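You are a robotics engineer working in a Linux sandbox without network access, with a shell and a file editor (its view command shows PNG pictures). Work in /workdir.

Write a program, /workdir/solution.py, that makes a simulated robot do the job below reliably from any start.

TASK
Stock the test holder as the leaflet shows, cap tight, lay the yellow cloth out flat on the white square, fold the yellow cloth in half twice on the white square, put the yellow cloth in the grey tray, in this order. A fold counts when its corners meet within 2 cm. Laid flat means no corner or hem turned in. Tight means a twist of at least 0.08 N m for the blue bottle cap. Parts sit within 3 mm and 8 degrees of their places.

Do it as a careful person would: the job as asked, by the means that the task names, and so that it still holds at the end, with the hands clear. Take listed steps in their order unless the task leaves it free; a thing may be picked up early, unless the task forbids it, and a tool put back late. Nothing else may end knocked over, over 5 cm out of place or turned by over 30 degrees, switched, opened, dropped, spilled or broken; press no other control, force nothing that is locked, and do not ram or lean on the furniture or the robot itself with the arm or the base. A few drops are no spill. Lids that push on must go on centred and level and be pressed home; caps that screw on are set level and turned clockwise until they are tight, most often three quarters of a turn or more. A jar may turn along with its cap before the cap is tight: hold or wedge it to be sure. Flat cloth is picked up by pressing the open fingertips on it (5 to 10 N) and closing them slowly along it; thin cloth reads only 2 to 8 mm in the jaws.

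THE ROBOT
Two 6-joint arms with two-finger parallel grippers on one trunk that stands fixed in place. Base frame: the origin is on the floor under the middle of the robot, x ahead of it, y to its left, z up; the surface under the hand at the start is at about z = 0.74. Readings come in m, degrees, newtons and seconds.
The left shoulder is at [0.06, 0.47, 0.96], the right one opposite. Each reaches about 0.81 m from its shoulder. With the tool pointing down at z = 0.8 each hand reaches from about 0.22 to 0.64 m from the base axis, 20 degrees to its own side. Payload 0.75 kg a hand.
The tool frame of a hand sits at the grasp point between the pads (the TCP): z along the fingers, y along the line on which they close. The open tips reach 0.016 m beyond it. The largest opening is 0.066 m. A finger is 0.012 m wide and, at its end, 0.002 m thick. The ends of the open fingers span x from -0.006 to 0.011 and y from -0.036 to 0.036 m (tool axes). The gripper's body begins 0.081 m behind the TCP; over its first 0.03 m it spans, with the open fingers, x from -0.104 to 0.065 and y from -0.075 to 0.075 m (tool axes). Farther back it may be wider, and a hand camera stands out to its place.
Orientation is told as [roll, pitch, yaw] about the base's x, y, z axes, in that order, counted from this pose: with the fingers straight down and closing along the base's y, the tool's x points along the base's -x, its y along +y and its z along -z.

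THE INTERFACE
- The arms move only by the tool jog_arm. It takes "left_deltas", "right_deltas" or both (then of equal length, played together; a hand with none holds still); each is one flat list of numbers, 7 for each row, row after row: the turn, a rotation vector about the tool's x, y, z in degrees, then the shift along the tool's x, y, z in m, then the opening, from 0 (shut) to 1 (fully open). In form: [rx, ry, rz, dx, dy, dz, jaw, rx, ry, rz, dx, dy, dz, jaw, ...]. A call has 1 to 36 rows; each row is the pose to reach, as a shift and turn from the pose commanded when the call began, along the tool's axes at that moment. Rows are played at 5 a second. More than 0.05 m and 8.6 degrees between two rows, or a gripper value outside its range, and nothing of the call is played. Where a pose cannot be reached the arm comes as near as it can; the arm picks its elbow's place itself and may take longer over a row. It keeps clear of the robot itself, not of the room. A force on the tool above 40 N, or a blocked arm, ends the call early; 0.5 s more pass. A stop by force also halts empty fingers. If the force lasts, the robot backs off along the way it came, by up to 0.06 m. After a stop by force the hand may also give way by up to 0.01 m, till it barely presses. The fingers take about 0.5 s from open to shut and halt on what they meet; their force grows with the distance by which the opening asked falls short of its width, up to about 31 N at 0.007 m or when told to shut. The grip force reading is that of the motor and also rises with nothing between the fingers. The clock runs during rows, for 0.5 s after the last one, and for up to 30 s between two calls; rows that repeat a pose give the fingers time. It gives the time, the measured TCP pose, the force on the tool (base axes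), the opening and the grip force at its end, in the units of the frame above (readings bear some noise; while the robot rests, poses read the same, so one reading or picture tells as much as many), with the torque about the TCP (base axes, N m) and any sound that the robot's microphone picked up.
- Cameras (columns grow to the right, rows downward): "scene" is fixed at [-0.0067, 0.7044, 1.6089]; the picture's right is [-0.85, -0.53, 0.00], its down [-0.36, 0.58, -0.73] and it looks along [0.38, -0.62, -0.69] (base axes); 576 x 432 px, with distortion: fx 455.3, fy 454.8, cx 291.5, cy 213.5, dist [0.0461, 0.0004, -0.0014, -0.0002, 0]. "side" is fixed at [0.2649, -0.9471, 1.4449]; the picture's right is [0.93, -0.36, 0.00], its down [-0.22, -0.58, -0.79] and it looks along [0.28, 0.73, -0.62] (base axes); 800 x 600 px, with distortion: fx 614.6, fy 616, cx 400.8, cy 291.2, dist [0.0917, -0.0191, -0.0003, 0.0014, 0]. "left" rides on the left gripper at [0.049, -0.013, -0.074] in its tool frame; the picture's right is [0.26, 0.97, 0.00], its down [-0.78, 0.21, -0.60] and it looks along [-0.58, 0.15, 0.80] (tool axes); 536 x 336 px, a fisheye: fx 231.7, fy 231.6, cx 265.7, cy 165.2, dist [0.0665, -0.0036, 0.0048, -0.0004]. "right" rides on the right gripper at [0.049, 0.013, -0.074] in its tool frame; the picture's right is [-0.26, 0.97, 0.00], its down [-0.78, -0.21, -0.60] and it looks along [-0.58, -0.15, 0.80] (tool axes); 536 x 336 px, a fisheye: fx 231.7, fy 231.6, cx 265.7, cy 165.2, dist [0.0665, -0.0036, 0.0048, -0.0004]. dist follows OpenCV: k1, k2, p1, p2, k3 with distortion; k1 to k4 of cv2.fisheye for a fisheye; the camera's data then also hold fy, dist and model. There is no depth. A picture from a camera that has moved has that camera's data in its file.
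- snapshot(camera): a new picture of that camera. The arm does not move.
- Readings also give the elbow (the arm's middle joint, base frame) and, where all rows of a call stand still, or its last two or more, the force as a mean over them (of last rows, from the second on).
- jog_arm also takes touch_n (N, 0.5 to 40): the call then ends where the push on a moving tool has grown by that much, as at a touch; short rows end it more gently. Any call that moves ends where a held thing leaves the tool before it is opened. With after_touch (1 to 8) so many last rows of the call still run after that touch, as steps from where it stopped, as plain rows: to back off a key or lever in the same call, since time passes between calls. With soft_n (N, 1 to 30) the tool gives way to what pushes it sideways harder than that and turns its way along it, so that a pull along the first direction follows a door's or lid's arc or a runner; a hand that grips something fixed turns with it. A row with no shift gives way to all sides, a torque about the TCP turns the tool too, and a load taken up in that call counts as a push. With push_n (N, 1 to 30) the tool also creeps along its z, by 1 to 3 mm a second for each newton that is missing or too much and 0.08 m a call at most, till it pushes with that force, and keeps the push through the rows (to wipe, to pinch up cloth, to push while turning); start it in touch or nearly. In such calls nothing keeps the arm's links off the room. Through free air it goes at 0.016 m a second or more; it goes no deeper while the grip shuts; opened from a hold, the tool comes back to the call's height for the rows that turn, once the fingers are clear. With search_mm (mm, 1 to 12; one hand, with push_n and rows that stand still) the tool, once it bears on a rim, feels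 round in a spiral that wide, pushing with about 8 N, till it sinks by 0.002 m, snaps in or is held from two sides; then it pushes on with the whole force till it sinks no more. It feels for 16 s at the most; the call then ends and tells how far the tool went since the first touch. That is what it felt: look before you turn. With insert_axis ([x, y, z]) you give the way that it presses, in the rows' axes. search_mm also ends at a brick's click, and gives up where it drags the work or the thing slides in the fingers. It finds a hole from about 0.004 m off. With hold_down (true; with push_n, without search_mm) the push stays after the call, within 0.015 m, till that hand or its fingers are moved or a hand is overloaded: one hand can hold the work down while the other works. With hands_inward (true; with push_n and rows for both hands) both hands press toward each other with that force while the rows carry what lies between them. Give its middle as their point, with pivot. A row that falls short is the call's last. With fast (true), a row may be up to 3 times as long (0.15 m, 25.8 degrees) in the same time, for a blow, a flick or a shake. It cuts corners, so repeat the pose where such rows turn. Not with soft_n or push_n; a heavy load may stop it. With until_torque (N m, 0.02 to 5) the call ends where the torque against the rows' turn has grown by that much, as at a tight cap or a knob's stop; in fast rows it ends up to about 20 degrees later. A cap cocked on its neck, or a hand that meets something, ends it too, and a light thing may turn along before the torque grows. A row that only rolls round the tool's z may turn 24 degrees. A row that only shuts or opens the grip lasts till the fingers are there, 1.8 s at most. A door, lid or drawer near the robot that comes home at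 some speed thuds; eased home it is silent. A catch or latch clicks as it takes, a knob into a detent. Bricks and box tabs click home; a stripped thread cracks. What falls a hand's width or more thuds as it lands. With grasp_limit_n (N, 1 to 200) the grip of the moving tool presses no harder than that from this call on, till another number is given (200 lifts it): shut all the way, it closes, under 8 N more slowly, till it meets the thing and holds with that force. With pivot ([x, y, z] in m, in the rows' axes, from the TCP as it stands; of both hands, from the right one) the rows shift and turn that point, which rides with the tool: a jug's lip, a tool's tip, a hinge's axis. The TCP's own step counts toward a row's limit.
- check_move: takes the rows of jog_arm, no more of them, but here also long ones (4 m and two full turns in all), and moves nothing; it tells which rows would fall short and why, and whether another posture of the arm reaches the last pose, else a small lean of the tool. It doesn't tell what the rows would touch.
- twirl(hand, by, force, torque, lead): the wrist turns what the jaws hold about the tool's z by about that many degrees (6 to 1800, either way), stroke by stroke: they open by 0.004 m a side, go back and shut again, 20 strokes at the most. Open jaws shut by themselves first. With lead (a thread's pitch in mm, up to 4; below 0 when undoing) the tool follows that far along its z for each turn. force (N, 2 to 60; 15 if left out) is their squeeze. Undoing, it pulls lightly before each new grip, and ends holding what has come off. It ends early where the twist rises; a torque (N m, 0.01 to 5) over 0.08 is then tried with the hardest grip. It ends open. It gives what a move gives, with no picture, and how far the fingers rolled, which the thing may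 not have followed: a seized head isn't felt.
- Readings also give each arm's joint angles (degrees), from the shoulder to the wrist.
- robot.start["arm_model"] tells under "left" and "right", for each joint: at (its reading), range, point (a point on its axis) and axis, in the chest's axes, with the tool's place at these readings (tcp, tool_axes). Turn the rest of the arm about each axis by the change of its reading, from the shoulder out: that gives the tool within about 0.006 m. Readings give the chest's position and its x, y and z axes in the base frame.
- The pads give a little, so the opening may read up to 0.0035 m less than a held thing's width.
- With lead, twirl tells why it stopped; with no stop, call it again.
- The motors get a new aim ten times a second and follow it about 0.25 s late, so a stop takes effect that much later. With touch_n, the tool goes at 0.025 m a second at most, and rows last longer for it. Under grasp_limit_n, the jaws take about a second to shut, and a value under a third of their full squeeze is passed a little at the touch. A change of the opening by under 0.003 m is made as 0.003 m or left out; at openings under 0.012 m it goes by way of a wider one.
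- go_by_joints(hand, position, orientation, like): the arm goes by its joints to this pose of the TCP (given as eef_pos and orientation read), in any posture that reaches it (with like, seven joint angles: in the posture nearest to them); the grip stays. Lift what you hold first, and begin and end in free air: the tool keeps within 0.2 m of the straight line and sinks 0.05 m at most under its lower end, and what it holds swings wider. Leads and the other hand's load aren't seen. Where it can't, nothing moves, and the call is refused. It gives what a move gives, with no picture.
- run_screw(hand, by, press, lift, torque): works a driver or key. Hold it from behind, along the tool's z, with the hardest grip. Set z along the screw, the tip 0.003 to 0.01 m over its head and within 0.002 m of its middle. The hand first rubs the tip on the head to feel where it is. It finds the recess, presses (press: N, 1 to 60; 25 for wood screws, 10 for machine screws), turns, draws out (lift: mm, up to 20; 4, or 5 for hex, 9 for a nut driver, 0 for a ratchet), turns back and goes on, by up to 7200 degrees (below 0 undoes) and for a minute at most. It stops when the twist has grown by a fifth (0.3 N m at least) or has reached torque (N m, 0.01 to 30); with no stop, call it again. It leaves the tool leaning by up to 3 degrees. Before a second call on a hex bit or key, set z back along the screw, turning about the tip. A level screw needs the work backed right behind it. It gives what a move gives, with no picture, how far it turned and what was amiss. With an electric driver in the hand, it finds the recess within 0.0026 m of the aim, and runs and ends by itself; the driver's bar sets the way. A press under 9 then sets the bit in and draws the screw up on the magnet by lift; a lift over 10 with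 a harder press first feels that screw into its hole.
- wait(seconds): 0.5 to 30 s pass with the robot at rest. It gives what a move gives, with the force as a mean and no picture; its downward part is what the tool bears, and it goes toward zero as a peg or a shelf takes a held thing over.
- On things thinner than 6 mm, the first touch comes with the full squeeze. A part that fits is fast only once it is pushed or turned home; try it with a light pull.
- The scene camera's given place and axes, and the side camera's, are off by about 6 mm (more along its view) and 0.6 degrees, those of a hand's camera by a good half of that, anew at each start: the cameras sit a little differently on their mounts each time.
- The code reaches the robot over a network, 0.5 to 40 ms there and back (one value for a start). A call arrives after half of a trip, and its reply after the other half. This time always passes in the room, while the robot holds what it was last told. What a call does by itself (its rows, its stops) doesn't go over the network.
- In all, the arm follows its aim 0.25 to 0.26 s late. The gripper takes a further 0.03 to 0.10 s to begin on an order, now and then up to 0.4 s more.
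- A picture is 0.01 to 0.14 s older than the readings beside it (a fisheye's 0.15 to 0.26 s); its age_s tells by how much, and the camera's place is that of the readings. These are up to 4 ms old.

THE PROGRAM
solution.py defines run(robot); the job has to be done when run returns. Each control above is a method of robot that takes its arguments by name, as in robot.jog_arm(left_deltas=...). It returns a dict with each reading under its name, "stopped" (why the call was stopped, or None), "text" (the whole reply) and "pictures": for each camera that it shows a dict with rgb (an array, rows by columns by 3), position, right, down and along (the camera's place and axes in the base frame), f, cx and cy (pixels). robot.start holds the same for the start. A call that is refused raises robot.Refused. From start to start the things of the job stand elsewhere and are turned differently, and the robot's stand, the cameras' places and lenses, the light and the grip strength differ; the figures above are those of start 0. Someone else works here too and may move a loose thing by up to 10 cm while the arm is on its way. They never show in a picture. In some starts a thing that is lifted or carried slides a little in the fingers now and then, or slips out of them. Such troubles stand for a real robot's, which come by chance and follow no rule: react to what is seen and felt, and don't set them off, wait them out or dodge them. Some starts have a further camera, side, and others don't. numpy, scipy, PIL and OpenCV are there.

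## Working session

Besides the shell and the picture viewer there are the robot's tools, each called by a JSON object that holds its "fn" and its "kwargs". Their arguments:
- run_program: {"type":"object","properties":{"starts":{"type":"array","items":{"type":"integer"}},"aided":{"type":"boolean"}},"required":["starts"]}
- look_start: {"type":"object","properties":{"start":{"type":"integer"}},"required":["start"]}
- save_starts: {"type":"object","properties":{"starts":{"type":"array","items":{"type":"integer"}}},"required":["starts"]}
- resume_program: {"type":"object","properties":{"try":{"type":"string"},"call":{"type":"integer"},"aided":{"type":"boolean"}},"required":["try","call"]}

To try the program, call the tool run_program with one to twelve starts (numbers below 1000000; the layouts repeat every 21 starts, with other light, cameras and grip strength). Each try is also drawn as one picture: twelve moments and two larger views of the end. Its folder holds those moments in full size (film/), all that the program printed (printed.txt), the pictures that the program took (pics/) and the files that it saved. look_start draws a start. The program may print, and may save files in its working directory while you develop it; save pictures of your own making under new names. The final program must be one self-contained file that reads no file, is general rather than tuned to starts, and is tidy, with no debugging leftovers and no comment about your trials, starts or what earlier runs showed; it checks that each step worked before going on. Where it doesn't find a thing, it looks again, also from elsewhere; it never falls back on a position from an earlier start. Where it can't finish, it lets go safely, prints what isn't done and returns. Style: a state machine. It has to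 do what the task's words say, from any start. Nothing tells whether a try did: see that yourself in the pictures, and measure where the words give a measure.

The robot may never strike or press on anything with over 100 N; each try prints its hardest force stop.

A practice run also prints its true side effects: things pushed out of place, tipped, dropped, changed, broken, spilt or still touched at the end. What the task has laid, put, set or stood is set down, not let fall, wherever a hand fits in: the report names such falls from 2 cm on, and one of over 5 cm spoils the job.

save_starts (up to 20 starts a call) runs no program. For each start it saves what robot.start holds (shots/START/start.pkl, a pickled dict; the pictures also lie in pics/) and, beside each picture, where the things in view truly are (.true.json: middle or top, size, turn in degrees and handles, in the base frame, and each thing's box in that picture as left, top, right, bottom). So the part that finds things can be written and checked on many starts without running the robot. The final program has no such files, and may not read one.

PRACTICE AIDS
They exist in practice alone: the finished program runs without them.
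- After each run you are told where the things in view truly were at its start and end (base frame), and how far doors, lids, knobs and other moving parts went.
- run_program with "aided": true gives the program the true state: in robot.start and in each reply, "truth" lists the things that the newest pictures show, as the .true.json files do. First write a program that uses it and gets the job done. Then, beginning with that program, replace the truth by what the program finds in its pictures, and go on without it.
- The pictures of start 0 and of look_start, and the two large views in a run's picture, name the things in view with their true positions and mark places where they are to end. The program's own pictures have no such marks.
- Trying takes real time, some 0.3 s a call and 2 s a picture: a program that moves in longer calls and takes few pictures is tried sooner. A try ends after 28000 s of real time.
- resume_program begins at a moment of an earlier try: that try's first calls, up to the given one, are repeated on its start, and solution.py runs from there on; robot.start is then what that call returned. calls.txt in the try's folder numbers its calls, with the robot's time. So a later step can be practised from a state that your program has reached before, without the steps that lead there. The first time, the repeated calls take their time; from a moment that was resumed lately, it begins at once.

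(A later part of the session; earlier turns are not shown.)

```bash
cd /workdir && cat src/c_views.py src/d_shapes.py
```

```text
# ---------------------------------------------------------------- cameras and their calibration

def picture_axes(picture):
    return nearest_rotation(np.stack([picture["right"], picture["down"], picture["along"]], 1))


class Estimate:
    """Named groups of unknowns with one joint covariance."""

    def __init__(self):
        self.x, self.cov, self.slots = np.zeros(0), np.zeros((0, 0)), {}

    def add(self, name, values, sigmas):
        if name not in self.slots:
            self.slots[name] = np.arange(len(values)) + len(self.x)
            self.x, self.cov = np.r_[self.x, values], np.pad(self.cov, (0, len(values)))
        slot = self.slots[name]
        self.x[slot], self.cov[slot], self.cov[:, slot] = values, 0.0, 0.0
        self.cov[slot, slot] = np.square(sigmas)

    def __getitem__(self, name):
        return self.x[self.slots[name]]

    def __contains__(self, name):
        return name in self.slots


class Camera:
    """A hand's camera: its lens, its place on the hand, and what the fingers hide from it."""

    BENCH = np.array([72.0, 128.0, 92.0])

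    def __init__(self, arm, picture, estimate):
        self.arm, self.estimate, self.lens = arm, estimate, Lens(picture)
        p, R = arm.pose
        self.told = R.T @ picture_axes(picture), R.T @ (picture["position"] - p)
        self.gains = np.ones(3)
        rows, columns = picture["rgb"].shape[:2]
        self.size = columns, rows
        estimate.add(arm.hand + " joints", np.zeros(6), np.radians([0.7, 0.7, 0.7, 3.0, 3.0, 3.0]))
        estimate.add(arm.hand + " camera", np.zeros(6), [0.005] * 3 + [0.003] * 3)

    @property
    def mount(self):
        own = self.estimate[self.arm.hand + " camera"]
        return rotation(own[:3]) @ self.told[0], self.told[1] + own[3:]

    def sight_depth(self, opening):
        """For each pixel, how far the camera sees before a finger is in the way."""
        R, t = self.mount
        margin = 0.001 + 1.5 * np.sqrt(np.diag(self.estimate.cov)[self.estimate.slots[self.arm.hand + " camera"][4]])
        u, v = np.meshgrid(np.arange(1, self.size[0], 3), np.arange(1, self.size[1], 3))
        rays = self.lens.directions(np.stack([u, v], -1))
        depth = np.where(rays[..., 2] > 0.42, 9.0, 0.0).astype(np.float32)
        rays = rays @ R.T
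        for reach in np.arange(0.125, 0.012, -0.003):
            depth[(finger_distance(t + rays * reach, opening) < margin) & (depth > 0)] = reach
        depth = cv2.resize(depth, None, fx=3, fy=3, interpolation=cv2.INTER_NEAREST)
        depth = cv2.erode(depth, np.ones((3, 3), np.uint8))[:self.size[1], :self.size[0]]
        depth[:2] = depth[-2:] = depth[:, :2] = depth[:, -2:] = 0
        return depth

    def balance(self, rgb):
        """Colour gains that give the green bench top its usual colour."""
        red, green, blue = np.moveaxis(rgb[::3, ::3].astype(float), -1, 0)
        bench = (green > 1.35 * red) & (green > 1.15 * blue) & (green > 35)
        if bench.sum() > 400:
            self.gains = self.BENCH / np.median(rgb[::3, ::3][bench], axis=0)
        return self.gains.astype(np.float32)


class View:
    """A picture of a hand's camera, and where that camera truly stood according to the estimate."""

    def __init__(self, camera, picture):
        arm = camera.arm
        self.camera, self.lens, self.opening = camera, camera.lens, arm.opening
        self.rgb = np.ascontiguousarray(picture["rgb"])
        self.gains = camera.balance(self.rgb)
        self.slip = np.zeros(6)
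        R = picture_axes(picture) @ camera.told[0].T
        q = arm.chain.posture(picture["position"] - R @ camera.told[1], R)
        self.q = (q + arm.q) / 2 if q is not None and np.abs(q - arm.q).max() < 0.006 else arm.q.copy()
        self.locate()

    def locate(self):
        """Work out the camera's pose and how it depends on the estimate (turn first, then shift)."""
        estimate, arm, mount = self.camera.estimate, self.camera.arm, self.camera.mount
        q = self.q + estimate[arm.hand + " joints"]
        p, axes = arm.chain.pose(q)
        R, t = axes @ mount[0], p + axes @ mount[1]
        J = arm.chain.jacobian(q, t)[[3, 4, 5, 0, 1, 2]]
        self.gain = np.zeros((6, len(estimate.x)))
        self.gain[:, estimate.slots[arm.hand + " joints"]] = J
        self.gain[:, estimate.slots[arm.hand + " camera"]] = np.kron(np.eye(2), axes)
        self.play = np.diag(np.square([2e-4] * 3 + [1e-4] * 3)) + J @ J.T * np.radians(0.04) ** 2
        self.R, self.t = rotation(self.slip[:3]) @ R, t + self.slip[3:]
        axes = self.R @ mount[0].T
        self.tool = self.t - axes @ mount[1], axes

    def depth(self):
        return self.camera.sight_depth(self.opening)

    @property
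    def clear(self):
        return self.depth > 1

    def pixels(self, X):
        return self.lens.pixels((np.asarray(X) - self.t) @ self.R)

    def sees(self, X, uv=None):
        return sample(self.depth, self.pixels(X) if uv is None else uv) > norm(X - self.t) - 0.002

    def colours(self, uv):
        return sample(self.rgb, uv).astype(np.float32) * self.gains

    def rays(self, uv):
        return self.lens.directions(uv) @ self.R.T


def spot_features(view):
    points, descriptors = cv2.SIFT_create(1200, contrastThreshold=0.012).detectAndCompute(
        cv2.cvtColor(view.rgb, cv2.COLOR_RGB2GRAY), view.clear.astype(np.uint8))
    if len(points) < 3:
        return np.tile(UP, (3, 1)), np.zeros((3, 128), np.float32)
    uv = np.array([point.pt for point in points]) - 0.25
    return view.lens.directions(uv), np.sqrt(descriptors / descriptors.sum(1, keepdims=True))


def pair_features(first, second):
    """Mutually nearest descriptors of two pictures, and how clearly each pair stands out."""
    likeness = first[1] @ second[1].T
    rows, best = np.arange(len(likeness)), likeness.argmax(1)
    mutual = likeness.argmax(0)[best] == rows
    top = likeness[rows, best]
    likeness[rows, best] = -1
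    ratio = np.sqrt(np.maximum(1 - top, 0) / np.maximum(1 - likeness.max(1), 1e-6))
    keep = mutual & (ratio < 0.9)
    return rows[keep], best[keep], ratio[keep]


def chain_features(views, features, pairs, slack, clearness):
    """Join the pairs that agree with the cameras' poses into tracks: (track, view, direction) for each sighting."""
    first = np.cumsum([0] + [len(f[0]) for f in features])
    links = [np.zeros((0, 2), int)]
    for (i, j), (a, b, ratio) in pairs.items():
        ray_a, ray_b = features[i][0][a], features[j][0][b]
        plane = unit(np.cross(views[j].t - views[i].t, ray_a @ views[i].R.T))
        good = (ratio < clearness) & (np.abs(np.sum(plane * (ray_b @ views[j].R.T), 1)) < slack)
        good &= (ray_a[:, 2] > 0.3) & (ray_b[:, 2] > 0.3)
        if slack > 0.02 and good.sum() >= 10:
            _, agree = cv2.findEssentialMat(ray_a[good, :2] / ray_a[good, 2:], ray_b[good, :2] / ray_b[good, 2:],
                                            np.eye(3), cv2.RANSAC, 0.99, 0.004, 300)
            good[good] = False if agree is None else agree[:, 0] > 0
        if good.sum() >= (10 if slack > 0.02 else 4):
            links.append(np.stack([first[i] + a[good], first[j] + b[good]], 1))
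    links = np.vstack(links)
    graph = sparse.coo_matrix((np.ones(len(links)), links.T), shape=(first[-1],) * 2)
    track = sparse.csgraph.connected_components(graph, directed=False)[1]
    view = np.repeat(np.arange(len(views)), np.diff(first))
    seen = np.zeros((track.max() + 1, len(views)), int)
    np.add.at(seen, (track, view), 1)
    keep = ((seen.max(1) == 1) & (seen.sum(1) >= 2))[track]
    return np.unique(track[keep], return_inverse=True)[1], view[keep], np.vstack([f[0] for f in features])[keep]


def adjust_bundle(estimate, prior, views, track, seen_by, directions, tolerance):
    """Fit the estimate to tracks of features. Returns how many sightings agree in each view."""
    def sightings():
        R, t = np.array([v.R for v in views]), np.array([v.t for v in views])
        return np.einsum("nij,nj->ni", R[seen_by], directions), t[seen_by]

    def per_track(values):
        total = np.zeros((track.max() + 1,) + values.shape[1:])
        np.add.at(total, track, values)
        return total

    if len(track) < 50:
        return np.zeros(len(views), int)
    rays, origins = sightings()
    across = np.eye(3) - rays[:, :, None] * rays[:, None, :]
    A = per_track(across) + 1e-9 * np.eye(3)
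    points = np.linalg.solve(A, per_track(across @ origins[:, :, None]))[..., 0]
    usable = (np.linalg.eigvalsh(A)[:, 0] > 0.01) & (np.abs(points - [0.65, 0.0, 0.88]) < [0.45, 1.1, 0.22]).all(1)
    keep = usable[track]
    if keep.sum() < 50:
        return np.zeros(len(views), int)
    track, seen_by, directions = np.unique(track[keep], return_inverse=True)[1], seen_by[keep], directions[keep]
    points, count, n = points[usable], len(views), len(estimate.x)
    focal, information = views[0].lens.focal[0], np.linalg.inv(prior[1])
    for step in range(16):
        rays, origins = sightings()
        distance = norm(points[track] - origins)[:, None]
        u = (points[track] - origins) / distance
        miss = (u - rays) * focal
        weight = 1 / (1 + (norm(miss) / max(0.5, tolerance * 0.7 ** step)) ** 2) / 0.45 ** 2
        by_point = (np.eye(3) - u[:, :, None] * u[:, None, :]) / distance[:, :, None] * focal
        by_pose = np.concatenate([skew(rays) * focal, -by_point], 2)
        point_t, pose_t = (J.transpose(0, 2, 1) * weight[:, None, None] for J in (by_point, by_pose))
        V = np.linalg.inv(per_track(point_t @ by_point) + 100 * np.eye(3))
        pull = per_track(point_t @ miss[:, :, None])
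        W = np.zeros((len(points), count, 6, 3))
        W[track, seen_by] = pose_t @ by_point
        W = W.reshape(len(points), 6 * count, 3)
        WV = (W @ V).transpose(1, 0, 2).reshape(6 * count, -1)
        S, g = -WV @ W.transpose(1, 0, 2).reshape(6 * count, -1).T, -WV @ pull.ravel()
        P, b = np.zeros((n + 6 * count,) * 2), np.zeros(n + 6 * count)
        P[:n, :n], b[:n] = information, information @ (estimate.x - prior[0])
        for k, view in enumerate(views):
            mine, block, own = seen_by == k, slice(6 * k, 6 * k + 6), slice(n + 6 * k, n + 6 * k + 6)
            S[block, block] += (pose_t[mine] @ by_pose[mine]).sum(0)
            g[block] += (pose_t[mine] @ miss[mine, :, None]).sum(0)[:, 0]
            P[own, own] = np.linalg.inv(view.play)
            b[own] = P[own, own] @ view.slip
        M = np.hstack([np.vstack([v.gain for v in views]), np.eye(6 * count)])
        covariance = np.linalg.inv(M.T @ S @ M + P)
        change = -covariance @ (M.T @ g + b)
        points = points - (V @ (pull + W.transpose(0, 2, 1) @ (M @ change)[:, None]))[..., 0]
        estimate.x, estimate.cov = estimate.x + change[:n], covariance[:n, :n]
        for k, view in enumerate(views):
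            view.slip = view.slip + change[n + 6 * k:n + 6 * k + 6]
            view.locate()
    return np.bincount(seen_by[norm(miss) < 1.0], minlength=count)


def calibrate(estimate, views):
    """Find the joint offsets and camera mounts from what the hand cameras' pictures have in common."""
    prior = estimate.x.copy(), estimate.cov.copy()
    features = [spot_features(view) for view in views]
    pairs = {(i, j): pair_features(features[i], features[j])
             for i, j in itertools.combinations(range(len(views)), 2) if norm(views[i].t - views[j].t) < 0.5}
    for slack, clearness, tolerance in ((0.2, 0.8, 20.0), (0.012, 0.85, 3.0), (0.005, 0.9, 1.0)):
        agreeing = adjust_bundle(estimate, prior, views, *chain_features(views, features, pairs, slack, clearness), tolerance)
    return agreeing



# ---------------------------------------------------------------- colours and shapes

def likeness(colour, rgb):
    """How much balanced colours look like a named one, from 0 to 1."""
    red, green, blue = np.moveaxis(np.log(rgb + 8), -1, 0)
    r, b, light = red - green, blue - green, green - np.log(136.0)
    neutral = lambda: ramp(r, -0.42, -0.25) * ramp(r, 0.4, 0.25) * ramp(b, -0.42, -0.28) * ramp(b, 0.35, 0.2)
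    return {
        "bench": lambda: ramp(r, -0.22, -0.36) * ramp(b, 0.0, -0.12) * ramp(b, -0.62, -0.48) * ramp(light, -1.2, -0.9),
        "green": lambda: ramp(r, -0.5, -0.75) * ramp(b, -0.2, -0.4),
        "yellow": lambda: ramp(r, -0.45, -0.25) * ramp(r, 0.5, 0.35) * ramp(b - r, -0.1, -0.3),
        "cloth": lambda: ramp(r, -0.3, -0.1) * ramp(r, 0.65, 0.5) * ramp(b - r, -0.15, -0.35),
        "orange": lambda: ramp(r, 0.2, 0.4),
        "blue": lambda: ramp(b, 0.1, 0.3) * ramp(r, -0.1, -0.3),
        "white": lambda: neutral() * ramp(light, -0.9, -0.5),
        "black": lambda: ramp(r, -0.4, -0.25) * ramp(b, 0.35, 0.2) * ramp(light, -0.6, -0.9),
        "glass": lambda: ramp(b, -0.2, -0.08) * ramp(b, 0.35, 0.2) * ramp(light, -0.7, -0.4),
    }[colour]()


class Shape:
    """A turned shape. Each node of its outline, from the foot's middle round to the top's middle,
    is a height and a radius in mm and the colour from there to the next node."""

    def __init__(self, name, nodes):
        self.name = name
        self.heights, self.radii = 0.001 * np.array([node[:2] for node in nodes], float).T
        self.colours = [node[2] for node in nodes[:-1]]
        self.length, self.radius = self.heights.max(), self.radii.max()
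        bends = np.abs(np.diff(np.arctan2(np.diff(self.heights), np.diff(self.radii))))
        self.rings = [k + 1 for k, bend in enumerate(bends) if bend > 0.6 or self.colours[k] != self.colours[k + 1]]

    def radius_at(self, height):
        return np.interp(height, np.maximum.accumulate(self.heights[1:-1]), self.radii[1:-1])

    def stretches(self):
        nodes = np.stack([self.heights, self.radii], 1)
        return zip(nodes, nodes[1:], self.colours)

    def skin(self):
        """Points on the surface, their normals and their colours."""
        points, normals, colours = [], [], []
        for (h0, r0), (h1, r1), colour in self.stretches():
            span = np.hypot(h1 - h0, r1 - r0)
            count = int(np.ceil(span / 0.012)) if colour and span > 0.004 else 0
            for s in (np.arange(count) + 0.5) / max(count, 1):
                points.append(circle(8) * (r0 + (r1 - r0) * s) + UP * (h0 + (h1 - h0) * s))
                normals.append((circle(8) * (h1 - h0) - UP * (r1 - r0)) / span)
                colours += [colour] * 8
        return np.vstack(points), np.vstack(normals), np.array(colours)


class Body:
    """A turned shape somewhere in the room."""

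    def __init__(self, shape, foot, axis=UP):
        self.shape, self.foot, self.axis = shape, np.array(foot, float), unit(axis)

    def at(self, height):
        return self.foot + self.axis * height

    @property
    def middle(self):
        return self.at(self.shape.length / 2)

    def moved(self, p, R):
        return Body(self.shape, p + R @ self.foot, R @ self.axis)

    def seen_from(self, p, R):
        return self.moved(-R.T @ p, R.T)

    def distance(self, X):
        """Roughly how far points lie outside the body; below 0 inside."""
        height = (X - self.foot) @ self.axis
        out = norm(X - self.foot - height[..., None] * self.axis) - self.shape.radius_at(height)
        beyond = np.maximum(-height, height - self.shape.length)
        return np.minimum(np.maximum(out, beyond), 0) + np.hypot(np.maximum(out, 0), np.maximum(beyond, 0))

    def edges(self, eye):
        """Points on the lines that the body shows from there, and the lines' directions."""
        shape, frame = self.shape, frame_around(self.axis)
        x, y, level = (eye - self.foot) @ frame
        points, tangents = [], []
        for h, r in zip(shape.heights[shape.rings], shape.radii[shape.rings]):
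            ring = circle(int(8 + r * 1500))
            points.append(ring * r + UP * h)
            tangents.append(np.cross(UP, ring))
        for (h0, r0), (h1, r1), _ in shape.stretches():
            cosine = (r0 + (r1 - r0) / (h1 - h0) * (level - h0)) / np.hypot(x, y) if h1 - h0 > 0.003 else 1
            count = int((h1 - h0) / 0.002)
            for angle in np.arccos(cosine) * np.array([-1, 1]) if abs(cosine) < 0.95 else []:
                out = toward(np.degrees(np.arctan2(y, x) + angle))
                line = out * (r1 - r0) + UP * (h1 - h0)
                points.append(out * r0 + UP * h0 + np.outer((np.arange(count) + 0.5) / count, line))
                tangents.append(np.tile(unit(line), (count, 1)))
        return self.foot + np.vstack(points) @ frame.T, np.vstack(tangents) @ frame.T


def in_sight(view, points, bodies):
    """Which points neither a finger nor one of some bodies hides."""
    seen = view.sees(points)
    steps = np.r_[0.001:0.01:0.002, 0.01:0.12:0.004]
    along = points[:, None] + unit(view.t - points)[:, None] * steps[:, None]
    for body in bodies:
        if norm(body.middle - points).min() < 0.15:
            seen &= body.distance(along).min(1) > -0.0003
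    return seen


def find_lines(view, points, tangents, reach, width=None):
    """Look across lines of a model for edges in the picture, or for bright stripes of a given width.
    Gives where they were found, the direction across, and how clear each is."""
    uv = view.pixels(points)
    along = unit(view.pixels(points + 1e-4 * tangents) - uv)
    across = np.stack([-along[:, 1], along[:, 0]], 1)
    offsets = np.linspace(-reach, reach, 2 * int(np.ceil(reach / 0.5)) + 1)
    spots = uv[:, None] + across[:, None] * offsets[:, None]

    def colour(shift):
        return sum(view.colours(spots + (across * np.reshape(shift, (-1, 1)) + along * k)[:, None]) for k in (-1, 0, 1)) / 3

    if width is None:
        half = max(0.9, reach / 5)
        strength = norm(colour(half) - colour(-half))
    else:
        shifted = view.pixels(points + width * np.cross(UP, tangents))
        half = np.maximum(0.8 * np.abs(np.sum((shifted - uv) * across, 1)), 1.3)
        first, second, middle = (colour(k * half)[..., 0] for k in (-1, 1, 0))
        third = (colour(0.3 * half)[..., 0] + colour(-0.3 * half)[..., 0] + middle) / 3
        strength = 2 * np.sqrt(np.maximum(third - first, 0) * np.maximum(third - second, 0))
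    peak = (strength[:, 1:-1] >= strength[:, :-2]) & (strength[:, 1:-1] > strength[:, 2:])
    best = 1 + np.argmax(peak * strength[:, 1:-1] * np.exp(-(offsets[1:-1] / reach) ** 2), 1)
    before, top, after = (strength[np.arange(len(uv)), best + k] for k in (-1, 0, 1))
    offset = offsets[best] + (offsets[1] - offsets[0]) * np.clip((after - before) / (2 * (2 * top - before - after) + 1e-6), -0.5, 0.5)
    return uv + across * offset[:, None], across, peak.any(1) * ramp(top, 5, 30)


def fit_motion(views, lines, centre, freedoms, reaches=(0.006, 0.003, 0.0015, 0.001)):
    """The small motion about a centre that lays a model's lines on those in the pictures.
    `lines(view, p, R)` gives groups of points, tangents and stripe width for the model so moved, and each row
    of `freedoms` is a likely turn and shift. Gives the motion and the share of the lines that were met."""
    freedoms, amounts = np.array(freedoms, float), np.zeros(len(freedoms))
    p, R, met = np.zeros(3), np.eye(3), 0.0
    for reach in reaches:
        rows = [np.zeros((0, len(freedoms) + 3))]
        for view in views:
            scale = view.lens.focal[0] / norm(centre - view.t)
            for points, tangents, width in lines(view, p, R):
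                if len(points):
                    found, across, clear = find_lines(view, points, tangents, max(reach * scale, 1.6), width)
                    uv = view.pixels(points)
                    moves = np.cross(freedoms[:, None, :3], points - centre) + freedoms[:, None, 3:]
                    slopes = np.sum((view.pixels(points + 0.01 * moves) - uv) * across, -1).T / 0.01
                    miss = np.sum((found - uv) * across, 1) + slopes @ amounts
                    rows.append(np.column_stack([slopes, miss, clear, np.full(len(uv), max(reach * scale / 3, 0.6))]))
        rows = np.vstack(rows)
        slopes, (miss, clear, spread) = rows[:, :-3], rows[:, -3:].T
        for _ in range(5):
            weight = clear / (1 + ((miss - slopes @ amounts) / spread) ** 2) / (2 * spread) ** 2
            amounts = np.linalg.solve(slopes.T * weight @ slopes + np.eye(len(freedoms)), slopes.T * weight @ miss)
        R = rotation(amounts @ freedoms[:, :3])
        p = centre + amounts @ freedoms[:, 3:] - R @ centre
        met = np.sum((clear > 0.1) & (np.abs(miss - slopes @ amounts) < 1.0)) / (len(miss) + 10)
    return p, R, met


def shifts(*vectors):
    return [np.r_[0.0, 0.0, 0.0, vector] for vector in vectors]


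def turns(*vectors):
    return [np.r_[np.radians(vector), 0.0, 0.0, 0.0] for vector in vectors]


def fit_body(views, body, centre, freedoms, others=(), **options):
    """A body moved to where its edges lie in the pictures, and how well they agree."""
    def lines(view, p, R):
        moved = body.moved(p, R)
        points, tangents = moved.edges(view.t)
        seen = in_sight(view, points, [moved, *others])
        return [(points[seen], tangents[seen], None)]

    p, R, met = fit_motion(views, lines, centre, freedoms, **options)
    return body.moved(p, R), met


BOTTLE = Shape("bottle", [(0, 0, "white"), (0, 17, "white"), (22.5, 17, "blue"), (44.5, 17, "white"), (50.5, 17, "white"),
                          (59.5, 8.5, "white"), (70, 8.3, "white"), (70, 0)])
CAP = Shape("cap", [(0, 0, None), (0, 9.5, "blue"), (0, 12.4, "blue"), (14.7, 12.4, "blue"), (14.7, 0)])
LOUPE = Shape("loupe", [(0, 0, None), (0, 13.8, "black"), (14, 13.8, "black"), (23, 11, "black"), (29.4, 11.2, None),
                        (29.4, 8.8, "glass"), (29.4, 0)])
BRUSH = Shape("brush", [(0, 0, "orange"), (0, 4.8, "orange"), (70, 4.8, "white"), (82, 4, "black"), (96, 4.8, "black"), (96, 0)])
CELL = Shape("cell", [(0, 0, None), (0, 7, "green"), (35, 7, "yellow"), (49, 7, "yellow"), (49, 0)])
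```

```bash
cd /workdir && cat src/e_scene.py src/f_room.py
```

```text
# ---------------------------------------------------------------- finding things on the bench

class Grid:
    """A patch of the bench, seen from above, in square cells."""

    def __init__(self, low, high, cell):
        self.low, self.cell = np.array(low[:2], float), cell
        self.xy = np.stack(np.meshgrid(*(np.arange(low[k], high[k], cell) for k in (0, 1))), -1)
        self.shape = self.xy.shape[:2]

    def read(self, values, X):
        return sample(values.astype(np.float32), (np.asarray(X)[..., :2] - self.low) / self.cell)

    def look(self, view, z):
        """Which cells, raised to a height, a view sees, and their colours."""
        X = at_height(self.xy, z).astype(np.float32)
        uv = view.pixels(X)
        seen = view.sees(X, uv)
        return seen, view.colours(uv[seen])

    def vote(self, views, z, *colours):
        """For each colour, the share of the views that show it at each cell; near views count more."""
        total, weights = np.zeros((len(colours),) + self.shape, np.float32), np.zeros(self.shape, np.float32)
        for view in views:
            seen, rgb = self.look(view, z)
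            weight = np.minimum(0.3 / norm(at_height(self.xy[seen], z) - view.t), 1.0) ** 3
            weights[seen] += weight
            for layer, colour in zip(total, colours):
                layer[seen] += weight * likeness(colour, rgb)
        return total / (weights + 0.15)

    def peaks(self, values, least, apart, most):
        tops = (values >= least) & (values == ndimage.maximum_filter(values, int(apart / self.cell) * 2 + 1))
        cells = np.argwhere(tops)[np.argsort(-values[tops])[:most]]
        return [tuple(cell) for cell in cells]

    def match(self, values, pattern, reach, yaws, most):
        """Places and yaws, best first, at which a pattern (a function of its own x and y) suits a map."""
        steps = np.arange(-int(reach / self.cell), int(reach / self.cell) + 1) * self.cell
        around = at_height(np.stack(np.meshgrid(steps, steps), -1), 0.0)
        scores = []
        for yaw in yaws:
            own = around @ about("z", yaw)
            kernel = pattern(np.abs(own[..., 0]), np.abs(own[..., 1])).astype(np.float32)
            kernel /= np.where(kernel > 0, (kernel > 0).sum(), (kernel < 0).sum())
            scores.append(cv2.filter2D(values, -1, kernel, borderType=cv2.BORDER_CONSTANT))
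        return [(self.xy[cell], yaws[np.argmax([score[cell] for score in scores])])
                for cell in self.peaks(np.max(scores, 0), 0.25, 0.02, most)]


BENCH_GRID = Grid([0.24, -0.78], [0.80, 0.52], 0.003)


def nearest_views(views, point, count=7):
    return sorted((view for view in views if view.sees(point)), key=lambda view: norm(view.t - point))[:count]


class Fixture:
    """A flat thing on the bench: its origin at the bench's height, and its axes."""

    def __init__(self, origin, axes):
        self.origin, self.axes = np.array(origin, float), axes

    def moved(self, p, R):
        return type(self)(p + R @ self.origin, R @ self.axes)

    def place(self, own):
        return self.origin + np.asarray(own) @ self.axes.T

    def own(self, X):
        return (X - self.origin) @ self.axes

    def border(self, half_x, half_y, z):
        """Points along the sides of a rectangle round the origin, and the sides' directions."""
        corners = np.array([[-half_x, -half_y, z], [half_x, -half_y, z], [half_x, half_y, z], [-half_x, half_y, z]])
        sides, share = np.roll(corners, -1, 0) - corners, np.linspace(0.08, 0.92, 16)
        points = corners[:, None] + sides[:, None] * share[:, None]
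        return self.place(points.reshape(-1, 3)), np.repeat(unit(sides), len(share), 0) @ self.axes.T

    def fit(self, views, freedoms, others=(), **options):
        p, R, met = fit_motion(views, lambda view, p, R: self.moved(p, R).lines(view, others), self.origin, freedoms, **options)
        return self.moved(p, R), met

    @classmethod
    def find(cls, views, whiteness, z, grid=BENCH_GRID):
        """The best fitting one in some views, or None."""
        freedoms = shifts(*np.diag([0.01, 0.01, 0.005])) + turns(UP * 5)
        found = [cls(at_height(xy, z), about("z", yaw + flip)).fit(nearest_views(views, at_height(xy, z)), freedoms,
                                                                    reaches=(0.01, 0.007, 0.004, 0.002, 0.001))
                 for xy, yaw in grid.match(whiteness, cls.pattern, cls.REACH, cls.YAWS, 3) for flip in cls.FLIPS]
        best, met = max(found, key=lambda pair: pair[1], default=(None, 0.0))
        return best if met > 0.4 else None


class Square(Fixture):
    """The white square of tape."""

    HALF, TAPE = 0.15, 0.01
    REACH, YAWS, FLIPS = 0.24, range(-45, 45, 5), [0]

    @classmethod
    def pattern(cls, x, y):
        off = np.abs(np.maximum(x, y) - cls.HALF)
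        return (off < 0.005) * 1.0 - ((off > 0.015) & (off < 0.025))

    def lines(self, view, others):
        points, tangents = self.border(self.HALF, self.HALF, 0.0)
        seen = view.sees(points)
        return [(points[seen], tangents[seen], self.TAPE)]


class Tray(Fixture):
    """The grey tray."""

    HALF, WALL, HEIGHT, FLOOR = 0.0875, 0.004, 0.022, 0.003
    REACH, YAWS, FLIPS = 0.15, range(-45, 45, 5), [0]

    @classmethod
    def pattern(cls, x, y):
        out = np.maximum(x, y) - cls.HALF
        return (out < 0) * 1.0 - ((out > 0.003) & (out < 0.015))

    def lines(self, view, others):
        points, tangents = self.border(self.HALF - self.WALL / 2, self.HALF - self.WALL / 2, self.HEIGHT)
        seen = view.sees(points)
        return [(points[seen], tangents[seen], self.WALL)]

    def distance(self, X):
        x, y, z = np.moveaxis(self.own(X), -1, 0)
        off = np.abs(np.maximum(np.abs(x), np.abs(y)) - self.HALF + self.WALL / 2) - self.WALL / 2
        return np.maximum(off, z - self.HEIGHT)


class Holder(Fixture):
    """The test holder: a plate with a socket for each part (x, y, the rim's middle radius and height, in mm)."""

    HALF_X, HALF_Y, PLATE, WALL = 0.038, 0.08, 0.006, 0.003
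    REACH, YAWS, FLIPS = 0.11, range(-90, 90, 6), [0, 180]
    SOCKETS = [(BOTTLE, 6.7, 52.0, 19.5, 28), (LOUPE, 12.4, 3.8, 16.5, 18), (BRUSH, -23.8, 4.2, 7.5, 34),
               (CELL, -16.0, -29.9, 9.5, 26), (CELL, 15.9, -46.2, 9.5, 26), (CELL, -16.1, -63.9, 9.5, 26)]
    TUBES = [Shape("socket", [(0, 0, None), (0, r + 1.5, None), (h, r + 1.5, None), (h, 0)]) for *_, r, h in SOCKETS]

    @classmethod
    def pattern(cls, x, y):
        out = np.maximum(x - cls.HALF_X, y - cls.HALF_Y)
        return (out < 0) * 1.0 - ((out > 0.004) & (out < 0.016))

    @property
    def tubes(self):
        return [Body(tube, self.place([x / 1000, y / 1000, 0.0])) for tube, (_, x, y, _, _) in zip(self.TUBES, self.SOCKETS)]

    def seat(self, number):
        """The part of a socket as it sits there."""
        return Body(self.SOCKETS[number][0], self.tubes[number].at(self.PLATE))

    def lines(self, view, others):
        tubes, groups = self.tubes, []
        for tube in tubes:
            ring = circle(int(12 + 2000 * tube.shape.radius))
            points = tube.at(tube.shape.length) + ring * (tube.shape.radius - self.WALL / 2)
            seen = in_sight(view, points, [other for other in tubes if other is not tube] + list(others))
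            groups.append((points[seen], np.cross(UP, ring[seen])))
        return [(np.vstack([g[0] for g in groups]), np.vstack([g[1] for g in groups]), self.WALL)]

    def distance(self, X):
        x, y, z = np.moveaxis(self.own(X), -1, 0)
        return np.maximum.reduce([np.abs(x) - self.HALF_X, np.abs(y) - self.HALF_Y, z - self.PLATE])


def resting(shape, xy, z, axis):
    """A part that stands or lies on a surface, with its middle over a point."""
    lift = shape.length / 2 if abs(axis[2]) > 0.5 else shape.radius
    return Body(shape, at_height(xy, z + lift) - np.asarray(axis) * shape.length / 2, axis)


def colour_fit(views, bodies, floor=None, hiders=()):
    """For several poses of one shape: how well the pictures show its colours there and, given the height
    of the bench, bare bench round it."""
    points, normals, colours = bodies[0].shape.skin()
    frames, feet = np.array([frame_around(body.axis) for body in bodies]), np.array([body.foot for body in bodies])
    points, normals = points @ frames.swapaxes(1, 2) + feet[:, None], normals @ frames.swapaxes(1, 2)
    if floor is not None:
        ends = np.array([[body.at(0.0), body.at(body.shape.length)] for body in bodies])
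        ring = circle(12)
        end = ends[np.arange(len(ends))[:, None], np.argmax(ring @ ends.swapaxes(1, 2), 2)]
        points = np.hstack([points, at_height(end + ring * (bodies[0].shape.radius + 0.007), floor)])
        normals = np.hstack([normals, np.broadcast_to(ring * 0.9 + UP * 0.1, (len(bodies), 12, 3))])
        colours = np.r_[colours, ["bench"] * 12]
    names = sorted(set(colours))
    agree, weights = np.zeros((2, len(names), len(bodies)))
    for view in views:
        uv = view.pixels(points)
        seen = in_sight(view, points.reshape(-1, 3), hiders).reshape(uv.shape[:2]) if hiders else view.sees(points, uv)
        weight = seen * ramp(np.sum(normals * unit(view.t - points), -1), 0.15, 0.8)
        rgb = view.colours(uv)
        for k, name in enumerate(names):
            mine = colours == name
            agree[k] += np.sum(weight[:, mine] * likeness(name, rgb[:, mine]), 1)
            weights[k] += np.sum(weight[:, mine], 1)
    shares = (agree + 0.3) / (weights + 0.5)
    return np.exp(np.log(0.05 + 0.95 * shares).mean(0))


def settle(views, body, others=(), wide=0.004):
    """A resting part fitted to the pictures, and how well its edges agree."""
    freedoms = shifts(*np.diag([wide, wide, 0.0015 if len(views) > 2 else 0.0002])) + turns(UP * 6)
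    return fit_body(views, body, body.middle, freedoms, others)


def best_pose(views, shape, xy, colour, bench):
    """The resting pose of a part that best explains a spot of one of its colours, and a score for it."""
    points, _, colours = shape.skin()
    marks = points[colours == colour, 2] - shape.length / 2
    nudges = 0.004 * np.array(list(itertools.product((-1, 0, 1), (-1, 0, 1), [0])))
    results = [(0.0, None)]
    for axes in ([UP], [-UP], circle(24)):
        poses = [resting(shape, at_height(xy, 0.0) - axis * mark + nudge, bench, axis) for axis in axes
                 for mark in np.linspace(marks.min(), marks.max(), 3) for nudge in (nudges[4:5] if len(axes) > 1 else nudges)]
        scores = colour_fit(views, poses, bench)
        if scores.max() > 0.3:
            best = poses[np.argmax(scores)]
            if len(axes) > 1:
                poses = [resting(shape, best.middle + best.axis * slide + nudge * 0.6, bench, about("z", turn) @ best.axis)
                         for slide in np.linspace(-0.25, 0.25, 9) * shape.length for turn in (-6, 0, 6) for nudge in nudges[::2]]
                best = poses[np.argmax(colour_fit(views, poses, bench))]
            clearest = sorted(views, key=lambda view: -colour_fit([view], [best], bench)[0])[:4]
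            body, met = settle(clearest, best)
            results.append((met * colour_fit(clearest, [body], bench)[0], body))
    return max(results, key=lambda pair: pair[0])


def find_parts(views, bench, taken, grid=BENCH_GRID):
    """All loose parts in some views, standing either way up or lying, outside the cells that other things take."""
    keys = {BOTTLE: ("blue", (0.033, 0.02)), CAP: ("blue", (0.012,)), LOUPE: ("black", (0.012,)),
            BRUSH: ("orange", (0.006,)), CELL: ("yellow", (0.045, 0.008))}
    found = []
    for shape, (colour, heights) in keys.items():
        for height in heights:
            share = grid.vote(views, bench + height, colour)[0]
            size = shape.radius / grid.cell
            blob = cv2.GaussianBlur(share, None, 0.5 * size) - 1.4 * cv2.GaussianBlur(share, None, 3 * size)
            for cell in grid.peaks(blob * ~taken, 0.1, 0.015, 8):
                near = nearest_views(views, at_height(grid.xy[cell], bench + height), 6)
                if len(near) >= 2:
                    found.append(best_pose(near, shape, grid.xy[cell], colour, bench))
    parts = []
    for score, body in sorted(found, key=lambda pair: -pair[0]):
        if score > 0.35 and sum(part.shape is body.shape for part in parts) < (3 if body.shape is CELL else 1):
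            if all(part.distance(body.middle) > 0.002 for part in parts):
                parts.append(body)
    return parts


def skyline(views, bench, grid=BENCH_GRID):
    """How high things may stand in each cell: no view sees bare bench through them."""
    heights, solid = np.zeros(grid.shape), np.ones(grid.shape, bool)
    for height in np.r_[0.004:0.06:0.008, 0.06:0.16:0.016]:
        X = at_height(grid.xy[solid], bench + height)
        through, seen = np.zeros((2, len(X)))
        for view in views:
            uv = view.pixels(X)
            sees = view.sees(X, uv)
            seen += sees
            through += sees * likeness("bench", view.colours(uv))
        solid[solid] = (through < 0.9) & (seen >= 2)
        heights[solid] = height + 0.004
    return heights


# ---------------------------------------------------------------- the workplace

class Workplace:
    """What is known of the bench, and the means to look at it and to get about over it."""

    BENCH_GUESS = 0.74
    # Places to look from: x, y, z, heading, lean and roll of the hand.
    SURVEY = {
        "right": [(0.42, -0.50, 1.02, 0, 0, 0), (0.54, -0.44, 0.93, 5, 0, 50), (0.60, -0.42, 0.98, 5, 10, -40),
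                  (0.42, -0.30, 0.95, -20, 25, 0), (0.56, -0.26, 0.94, 25, 0, -70), (0.40, -0.33, 0.96, 65, 25, -20),
                  (0.34, -0.22, 1.03, 40, 0, -20), (0.56, -0.18, 1.0, 30, 10, 10), (0.54, -0.10, 0.95, 35, 15, 120),
                  (0.45, -0.02, 0.94, 50, 15, -50)],
        "left": [(0.40, 0.38, 1.03, -15, 0, 0), (0.52, 0.30, 0.94, -20, 0, -60), (0.58, 0.22, 1.0, -25, 10, 30),
                 (0.40, 0.24, 0.95, 10, 25, 0), (0.36, 0.16, 1.03, -45, 0, 20), (0.42, 0.26, 0.95, -75, 25, 20),
                 (0.53, 0.10, 0.96, -35, 15, -120), (0.46, 0.03, 0.94, -48, 15, 45), (0.52, 0.08, 1.0, -40, 15, 0)],
    }

    def __init__(self, robot):
        self.robot, self.estimate = robot, Estimate()
        self.arms = [Arm(robot, hand) for hand in HANDS]
        self.cameras = {arm: Camera(arm, robot.start["pictures"][arm.hand], self.estimate) for arm in self.arms}
        self.bench, self.calibrated = self.BENCH_GUESS, False
        self.holder = self.tray = self.square = None
        self.loose, self.seated = [], {}
        self.clutter, self.heap = np.zeros((2,) + BENCH_GRID.shape)

    def look(self, arm):
        arm.pause()
        return View(self.cameras[arm], self.robot.snapshot(camera=arm.hand)["pictures"][arm.hand])

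    def bodies(self, without=None):
        known = self.loose + list(self.seated.values()) + (self.holder.tubes if self.holder else [])
        return [body for body in known if body is not without]

    def room_at(self, X, without=None, cloth=True):
        """How far points lie from everything but the bench top itself."""
        heights = BENCH_GRID.read(np.maximum(self.clutter, self.heap * cloth), X)
        room = np.where(heights > 0.002, X[..., 2] - self.bench - heights, 0.1)
        low, high = X.reshape(-1, 3).min(0) - 0.08, X.reshape(-1, 3).max(0) + 0.08
        near = [body for body in self.bodies(without) if np.all((low < body.middle) & (body.middle < high))]
        for thing in near + [fixture for fixture in (self.holder, self.tray) if fixture]:
            room = np.minimum(room, thing.distance(X))
        return room

    def clearance(self, poses, opening, without=None, held=None, cloth=True):
        """The least room that a hand, with what it holds, has in each of some poses."""
        points, margins = hand_points(opening)
        if held:
            skin = held.shape.skin()[0] @ frame_around(held.axis).T + held.foot
            points, margins = np.vstack([points, skin]), np.r_[margins, np.full(len(skin), 0.004)]
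        X = points @ np.array([R.T for _, R in poses]) + np.array([p for p, _ in poses])[:, None]
        over_bench = np.where(margins > 0, X[..., 2] - self.bench, 0.1)
        return (np.minimum(self.room_at(X, without, cloth), over_bench) - margins).min(1)

    def travel(self, arm, pose, held=None, opening=None, least_rise=0.0):
        """Take a hand to a pose, going over whatever is in the way."""
        here, goal = arm.pose, arm.joints_for(*pose, margin=0.0)
        if goal is None:
            raise Failed(f"the {arm.hand} hand cannot reach {np.round(pose[0], 3)}")
        wide = max(arm.opening, opening or 0.0)
        for level in min(here[0][2], pose[0][2]) + np.arange(0.0, 0.3, 0.02):
            up = self.raised(arm, here, max(level - here[0][2], least_rise))
            down = self.raised(arm, pose, level - pose[0][2])[::-1]
            first, last = ([arm.q] + up)[-1], (down + [goal])[0]
            across = [first + (last - first) * s for s in np.linspace(0, 1, 4 + int(np.abs(last - first).max() / 0.08))]
            room = self.clearance([arm.chain.pose(q + arm.offsets) for q in across], wide, held=held)
            ends = np.minimum(np.arange(len(room)), np.arange(len(room))[::-1])
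            if np.all(room > np.minimum(0.005 * (1 + ends), 0.02)):
                break
        else:
            raise Failed(f"the {arm.hand} hand finds no clear way")
        other = self.other(arm)
        if min(arm.gap_to(other, q, other.q) for q in up + across + down + [goal]) < 0.008:
            raise Blocked(f"the {other.hand} arm is in the way of the other")
        if arm.astray or not held:
            if up:
                play({arm: arm.commands_for(up)})
            up = []
            if not held and self.swing_is_safe(first, last, arm):
                if opening is not None and abs(opening - arm.opening) > 0.002:
                    arm.grip(opening)
                arm.swing(last)
                first = last
            elif arm.astray:
                arm.swing(arm.q)
        count = arm.rows_needed([arm.chain.pose(last)], 0.035, arm.chain.pose(first))[0]
        count = max(count, int(np.abs(last - first).max() / 0.13))
        path = up + [first + (last - first) * s for s in np.arange(1, count + 1) / count] + down[1:] + [goal]
        if np.abs(np.array(path) - arm.q).max() > 0.02 or opening is not None and abs(opening - arm.opening) > 0.002:
            if not play({arm: arm.commands_for(path)}, opening):
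                raise Failed(f"the {arm.hand} arm was stopped on its way: {arm.reply['stopped']}")

    def swing_is_safe(self, first, last, arm):
        return min(arm.chain.pose(q)[0][2] for q in (first, last)) > self.bench + 0.18

    @staticmethod
    def raised(arm, pose, rise):
        """Motor angles that lift a pose, drawing it in where the reach runs out."""
        path, (p, R) = [], pose
        for _ in range(int(np.ceil(rise / 0.02 - 0.1))):
            p = p + UP * 0.02
            for inward in np.arange(0.0, 0.03, 0.004):
                q = arm.joints_for(p - toward(arm.heading_to(p)) * inward, R, margin=0.0)
                if q is not None:
                    p = p - toward(arm.heading_to(p)) * inward
                    path.append(q)
                    break
        return path

    def park(self, arm):
        side = np.sign(arm.chain.shoulder[1])
        pose = np.array([0.36, 0.52 * side, self.bench + 0.26]), tool_axes(10 * side)
        if norm(arm.pose[0] - pose[0]) > 0.1:
            self.travel(arm, pose, opening=arm.MAX_OPENING)

    def park_both(self):
        try:
            self.park(self.arms[0])
        except Blocked:
            self.park(self.arms[1])
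        for arm in self.arms:
            self.park(arm)

    def other(self, arm):
        return self.arms[1 - self.arms.index(arm)]

    def look_round(self):
        views = []
        for arm in self.arms:
            self.park(self.other(arm))
            for x, y, z, *angles in self.SURVEY[arm.hand]:
                self.travel(arm, (np.array([x, y, z]), tool_axes(*angles)), opening=arm.MAX_OPENING)
                views.append(self.look(arm))
        return views

    def survey(self, views):
        """Calibrate the arms, the first time, and find everything on the bench."""
        if not self.calibrated:
            agreeing = calibrate(self.estimate, views)
            if np.median(agreeing) < 15:
                raise Failed("the pictures have too little in common to calibrate the arms")
            for arm in self.arms:
                arm.offsets = self.estimate[arm.hand + " joints"]
            for view in views:
                del view.depth
            self.calibrated = True
        grid = BENCH_GRID
        whiteness = grid.vote(views, self.bench + 0.012, "white")[0]
        self.holder = self.holder or Holder.find(views, whiteness, self.bench)
        self.square = self.square or Square.find(views, grid.vote(views, self.bench, "white")[0], self.bench)
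        self.tray = Tray.find(views, whiteness, self.bench)
        if not (self.holder and self.square and self.tray):
            raise Failed("the holder, the square or the tray is not to be seen")
        self.bench = (self.holder.origin[2] + self.square.origin[2]) / 2
        heights, floor = skyline(views, self.bench), at_height(grid.xy, self.bench)
        large = ndimage.binary_opening(heights > 0.01, np.ones((15, 15)))
        cloth = ndimage.binary_opening(grid.vote(views, self.bench + 0.01, "yellow")[0] > 0.6, np.ones((5, 5)))
        in_holder = self.holder.distance(floor) < 0.004
        in_tray = np.abs(self.tray.own(floor)[..., :2]).max(-1) < Tray.HALF + 0.004
        modelled = ndimage.binary_dilation(in_holder | in_tray | cloth, iterations=6)
        large = ndimage.binary_dilation(large & ~modelled, iterations=2)
        self.loose = find_parts(views, self.bench, large | in_holder)
        self.clutter = ndimage.maximum_filter(heights * large * ~modelled, 3)
        self.heap = heights * ndimage.binary_dilation(cloth, iterations=1)
```

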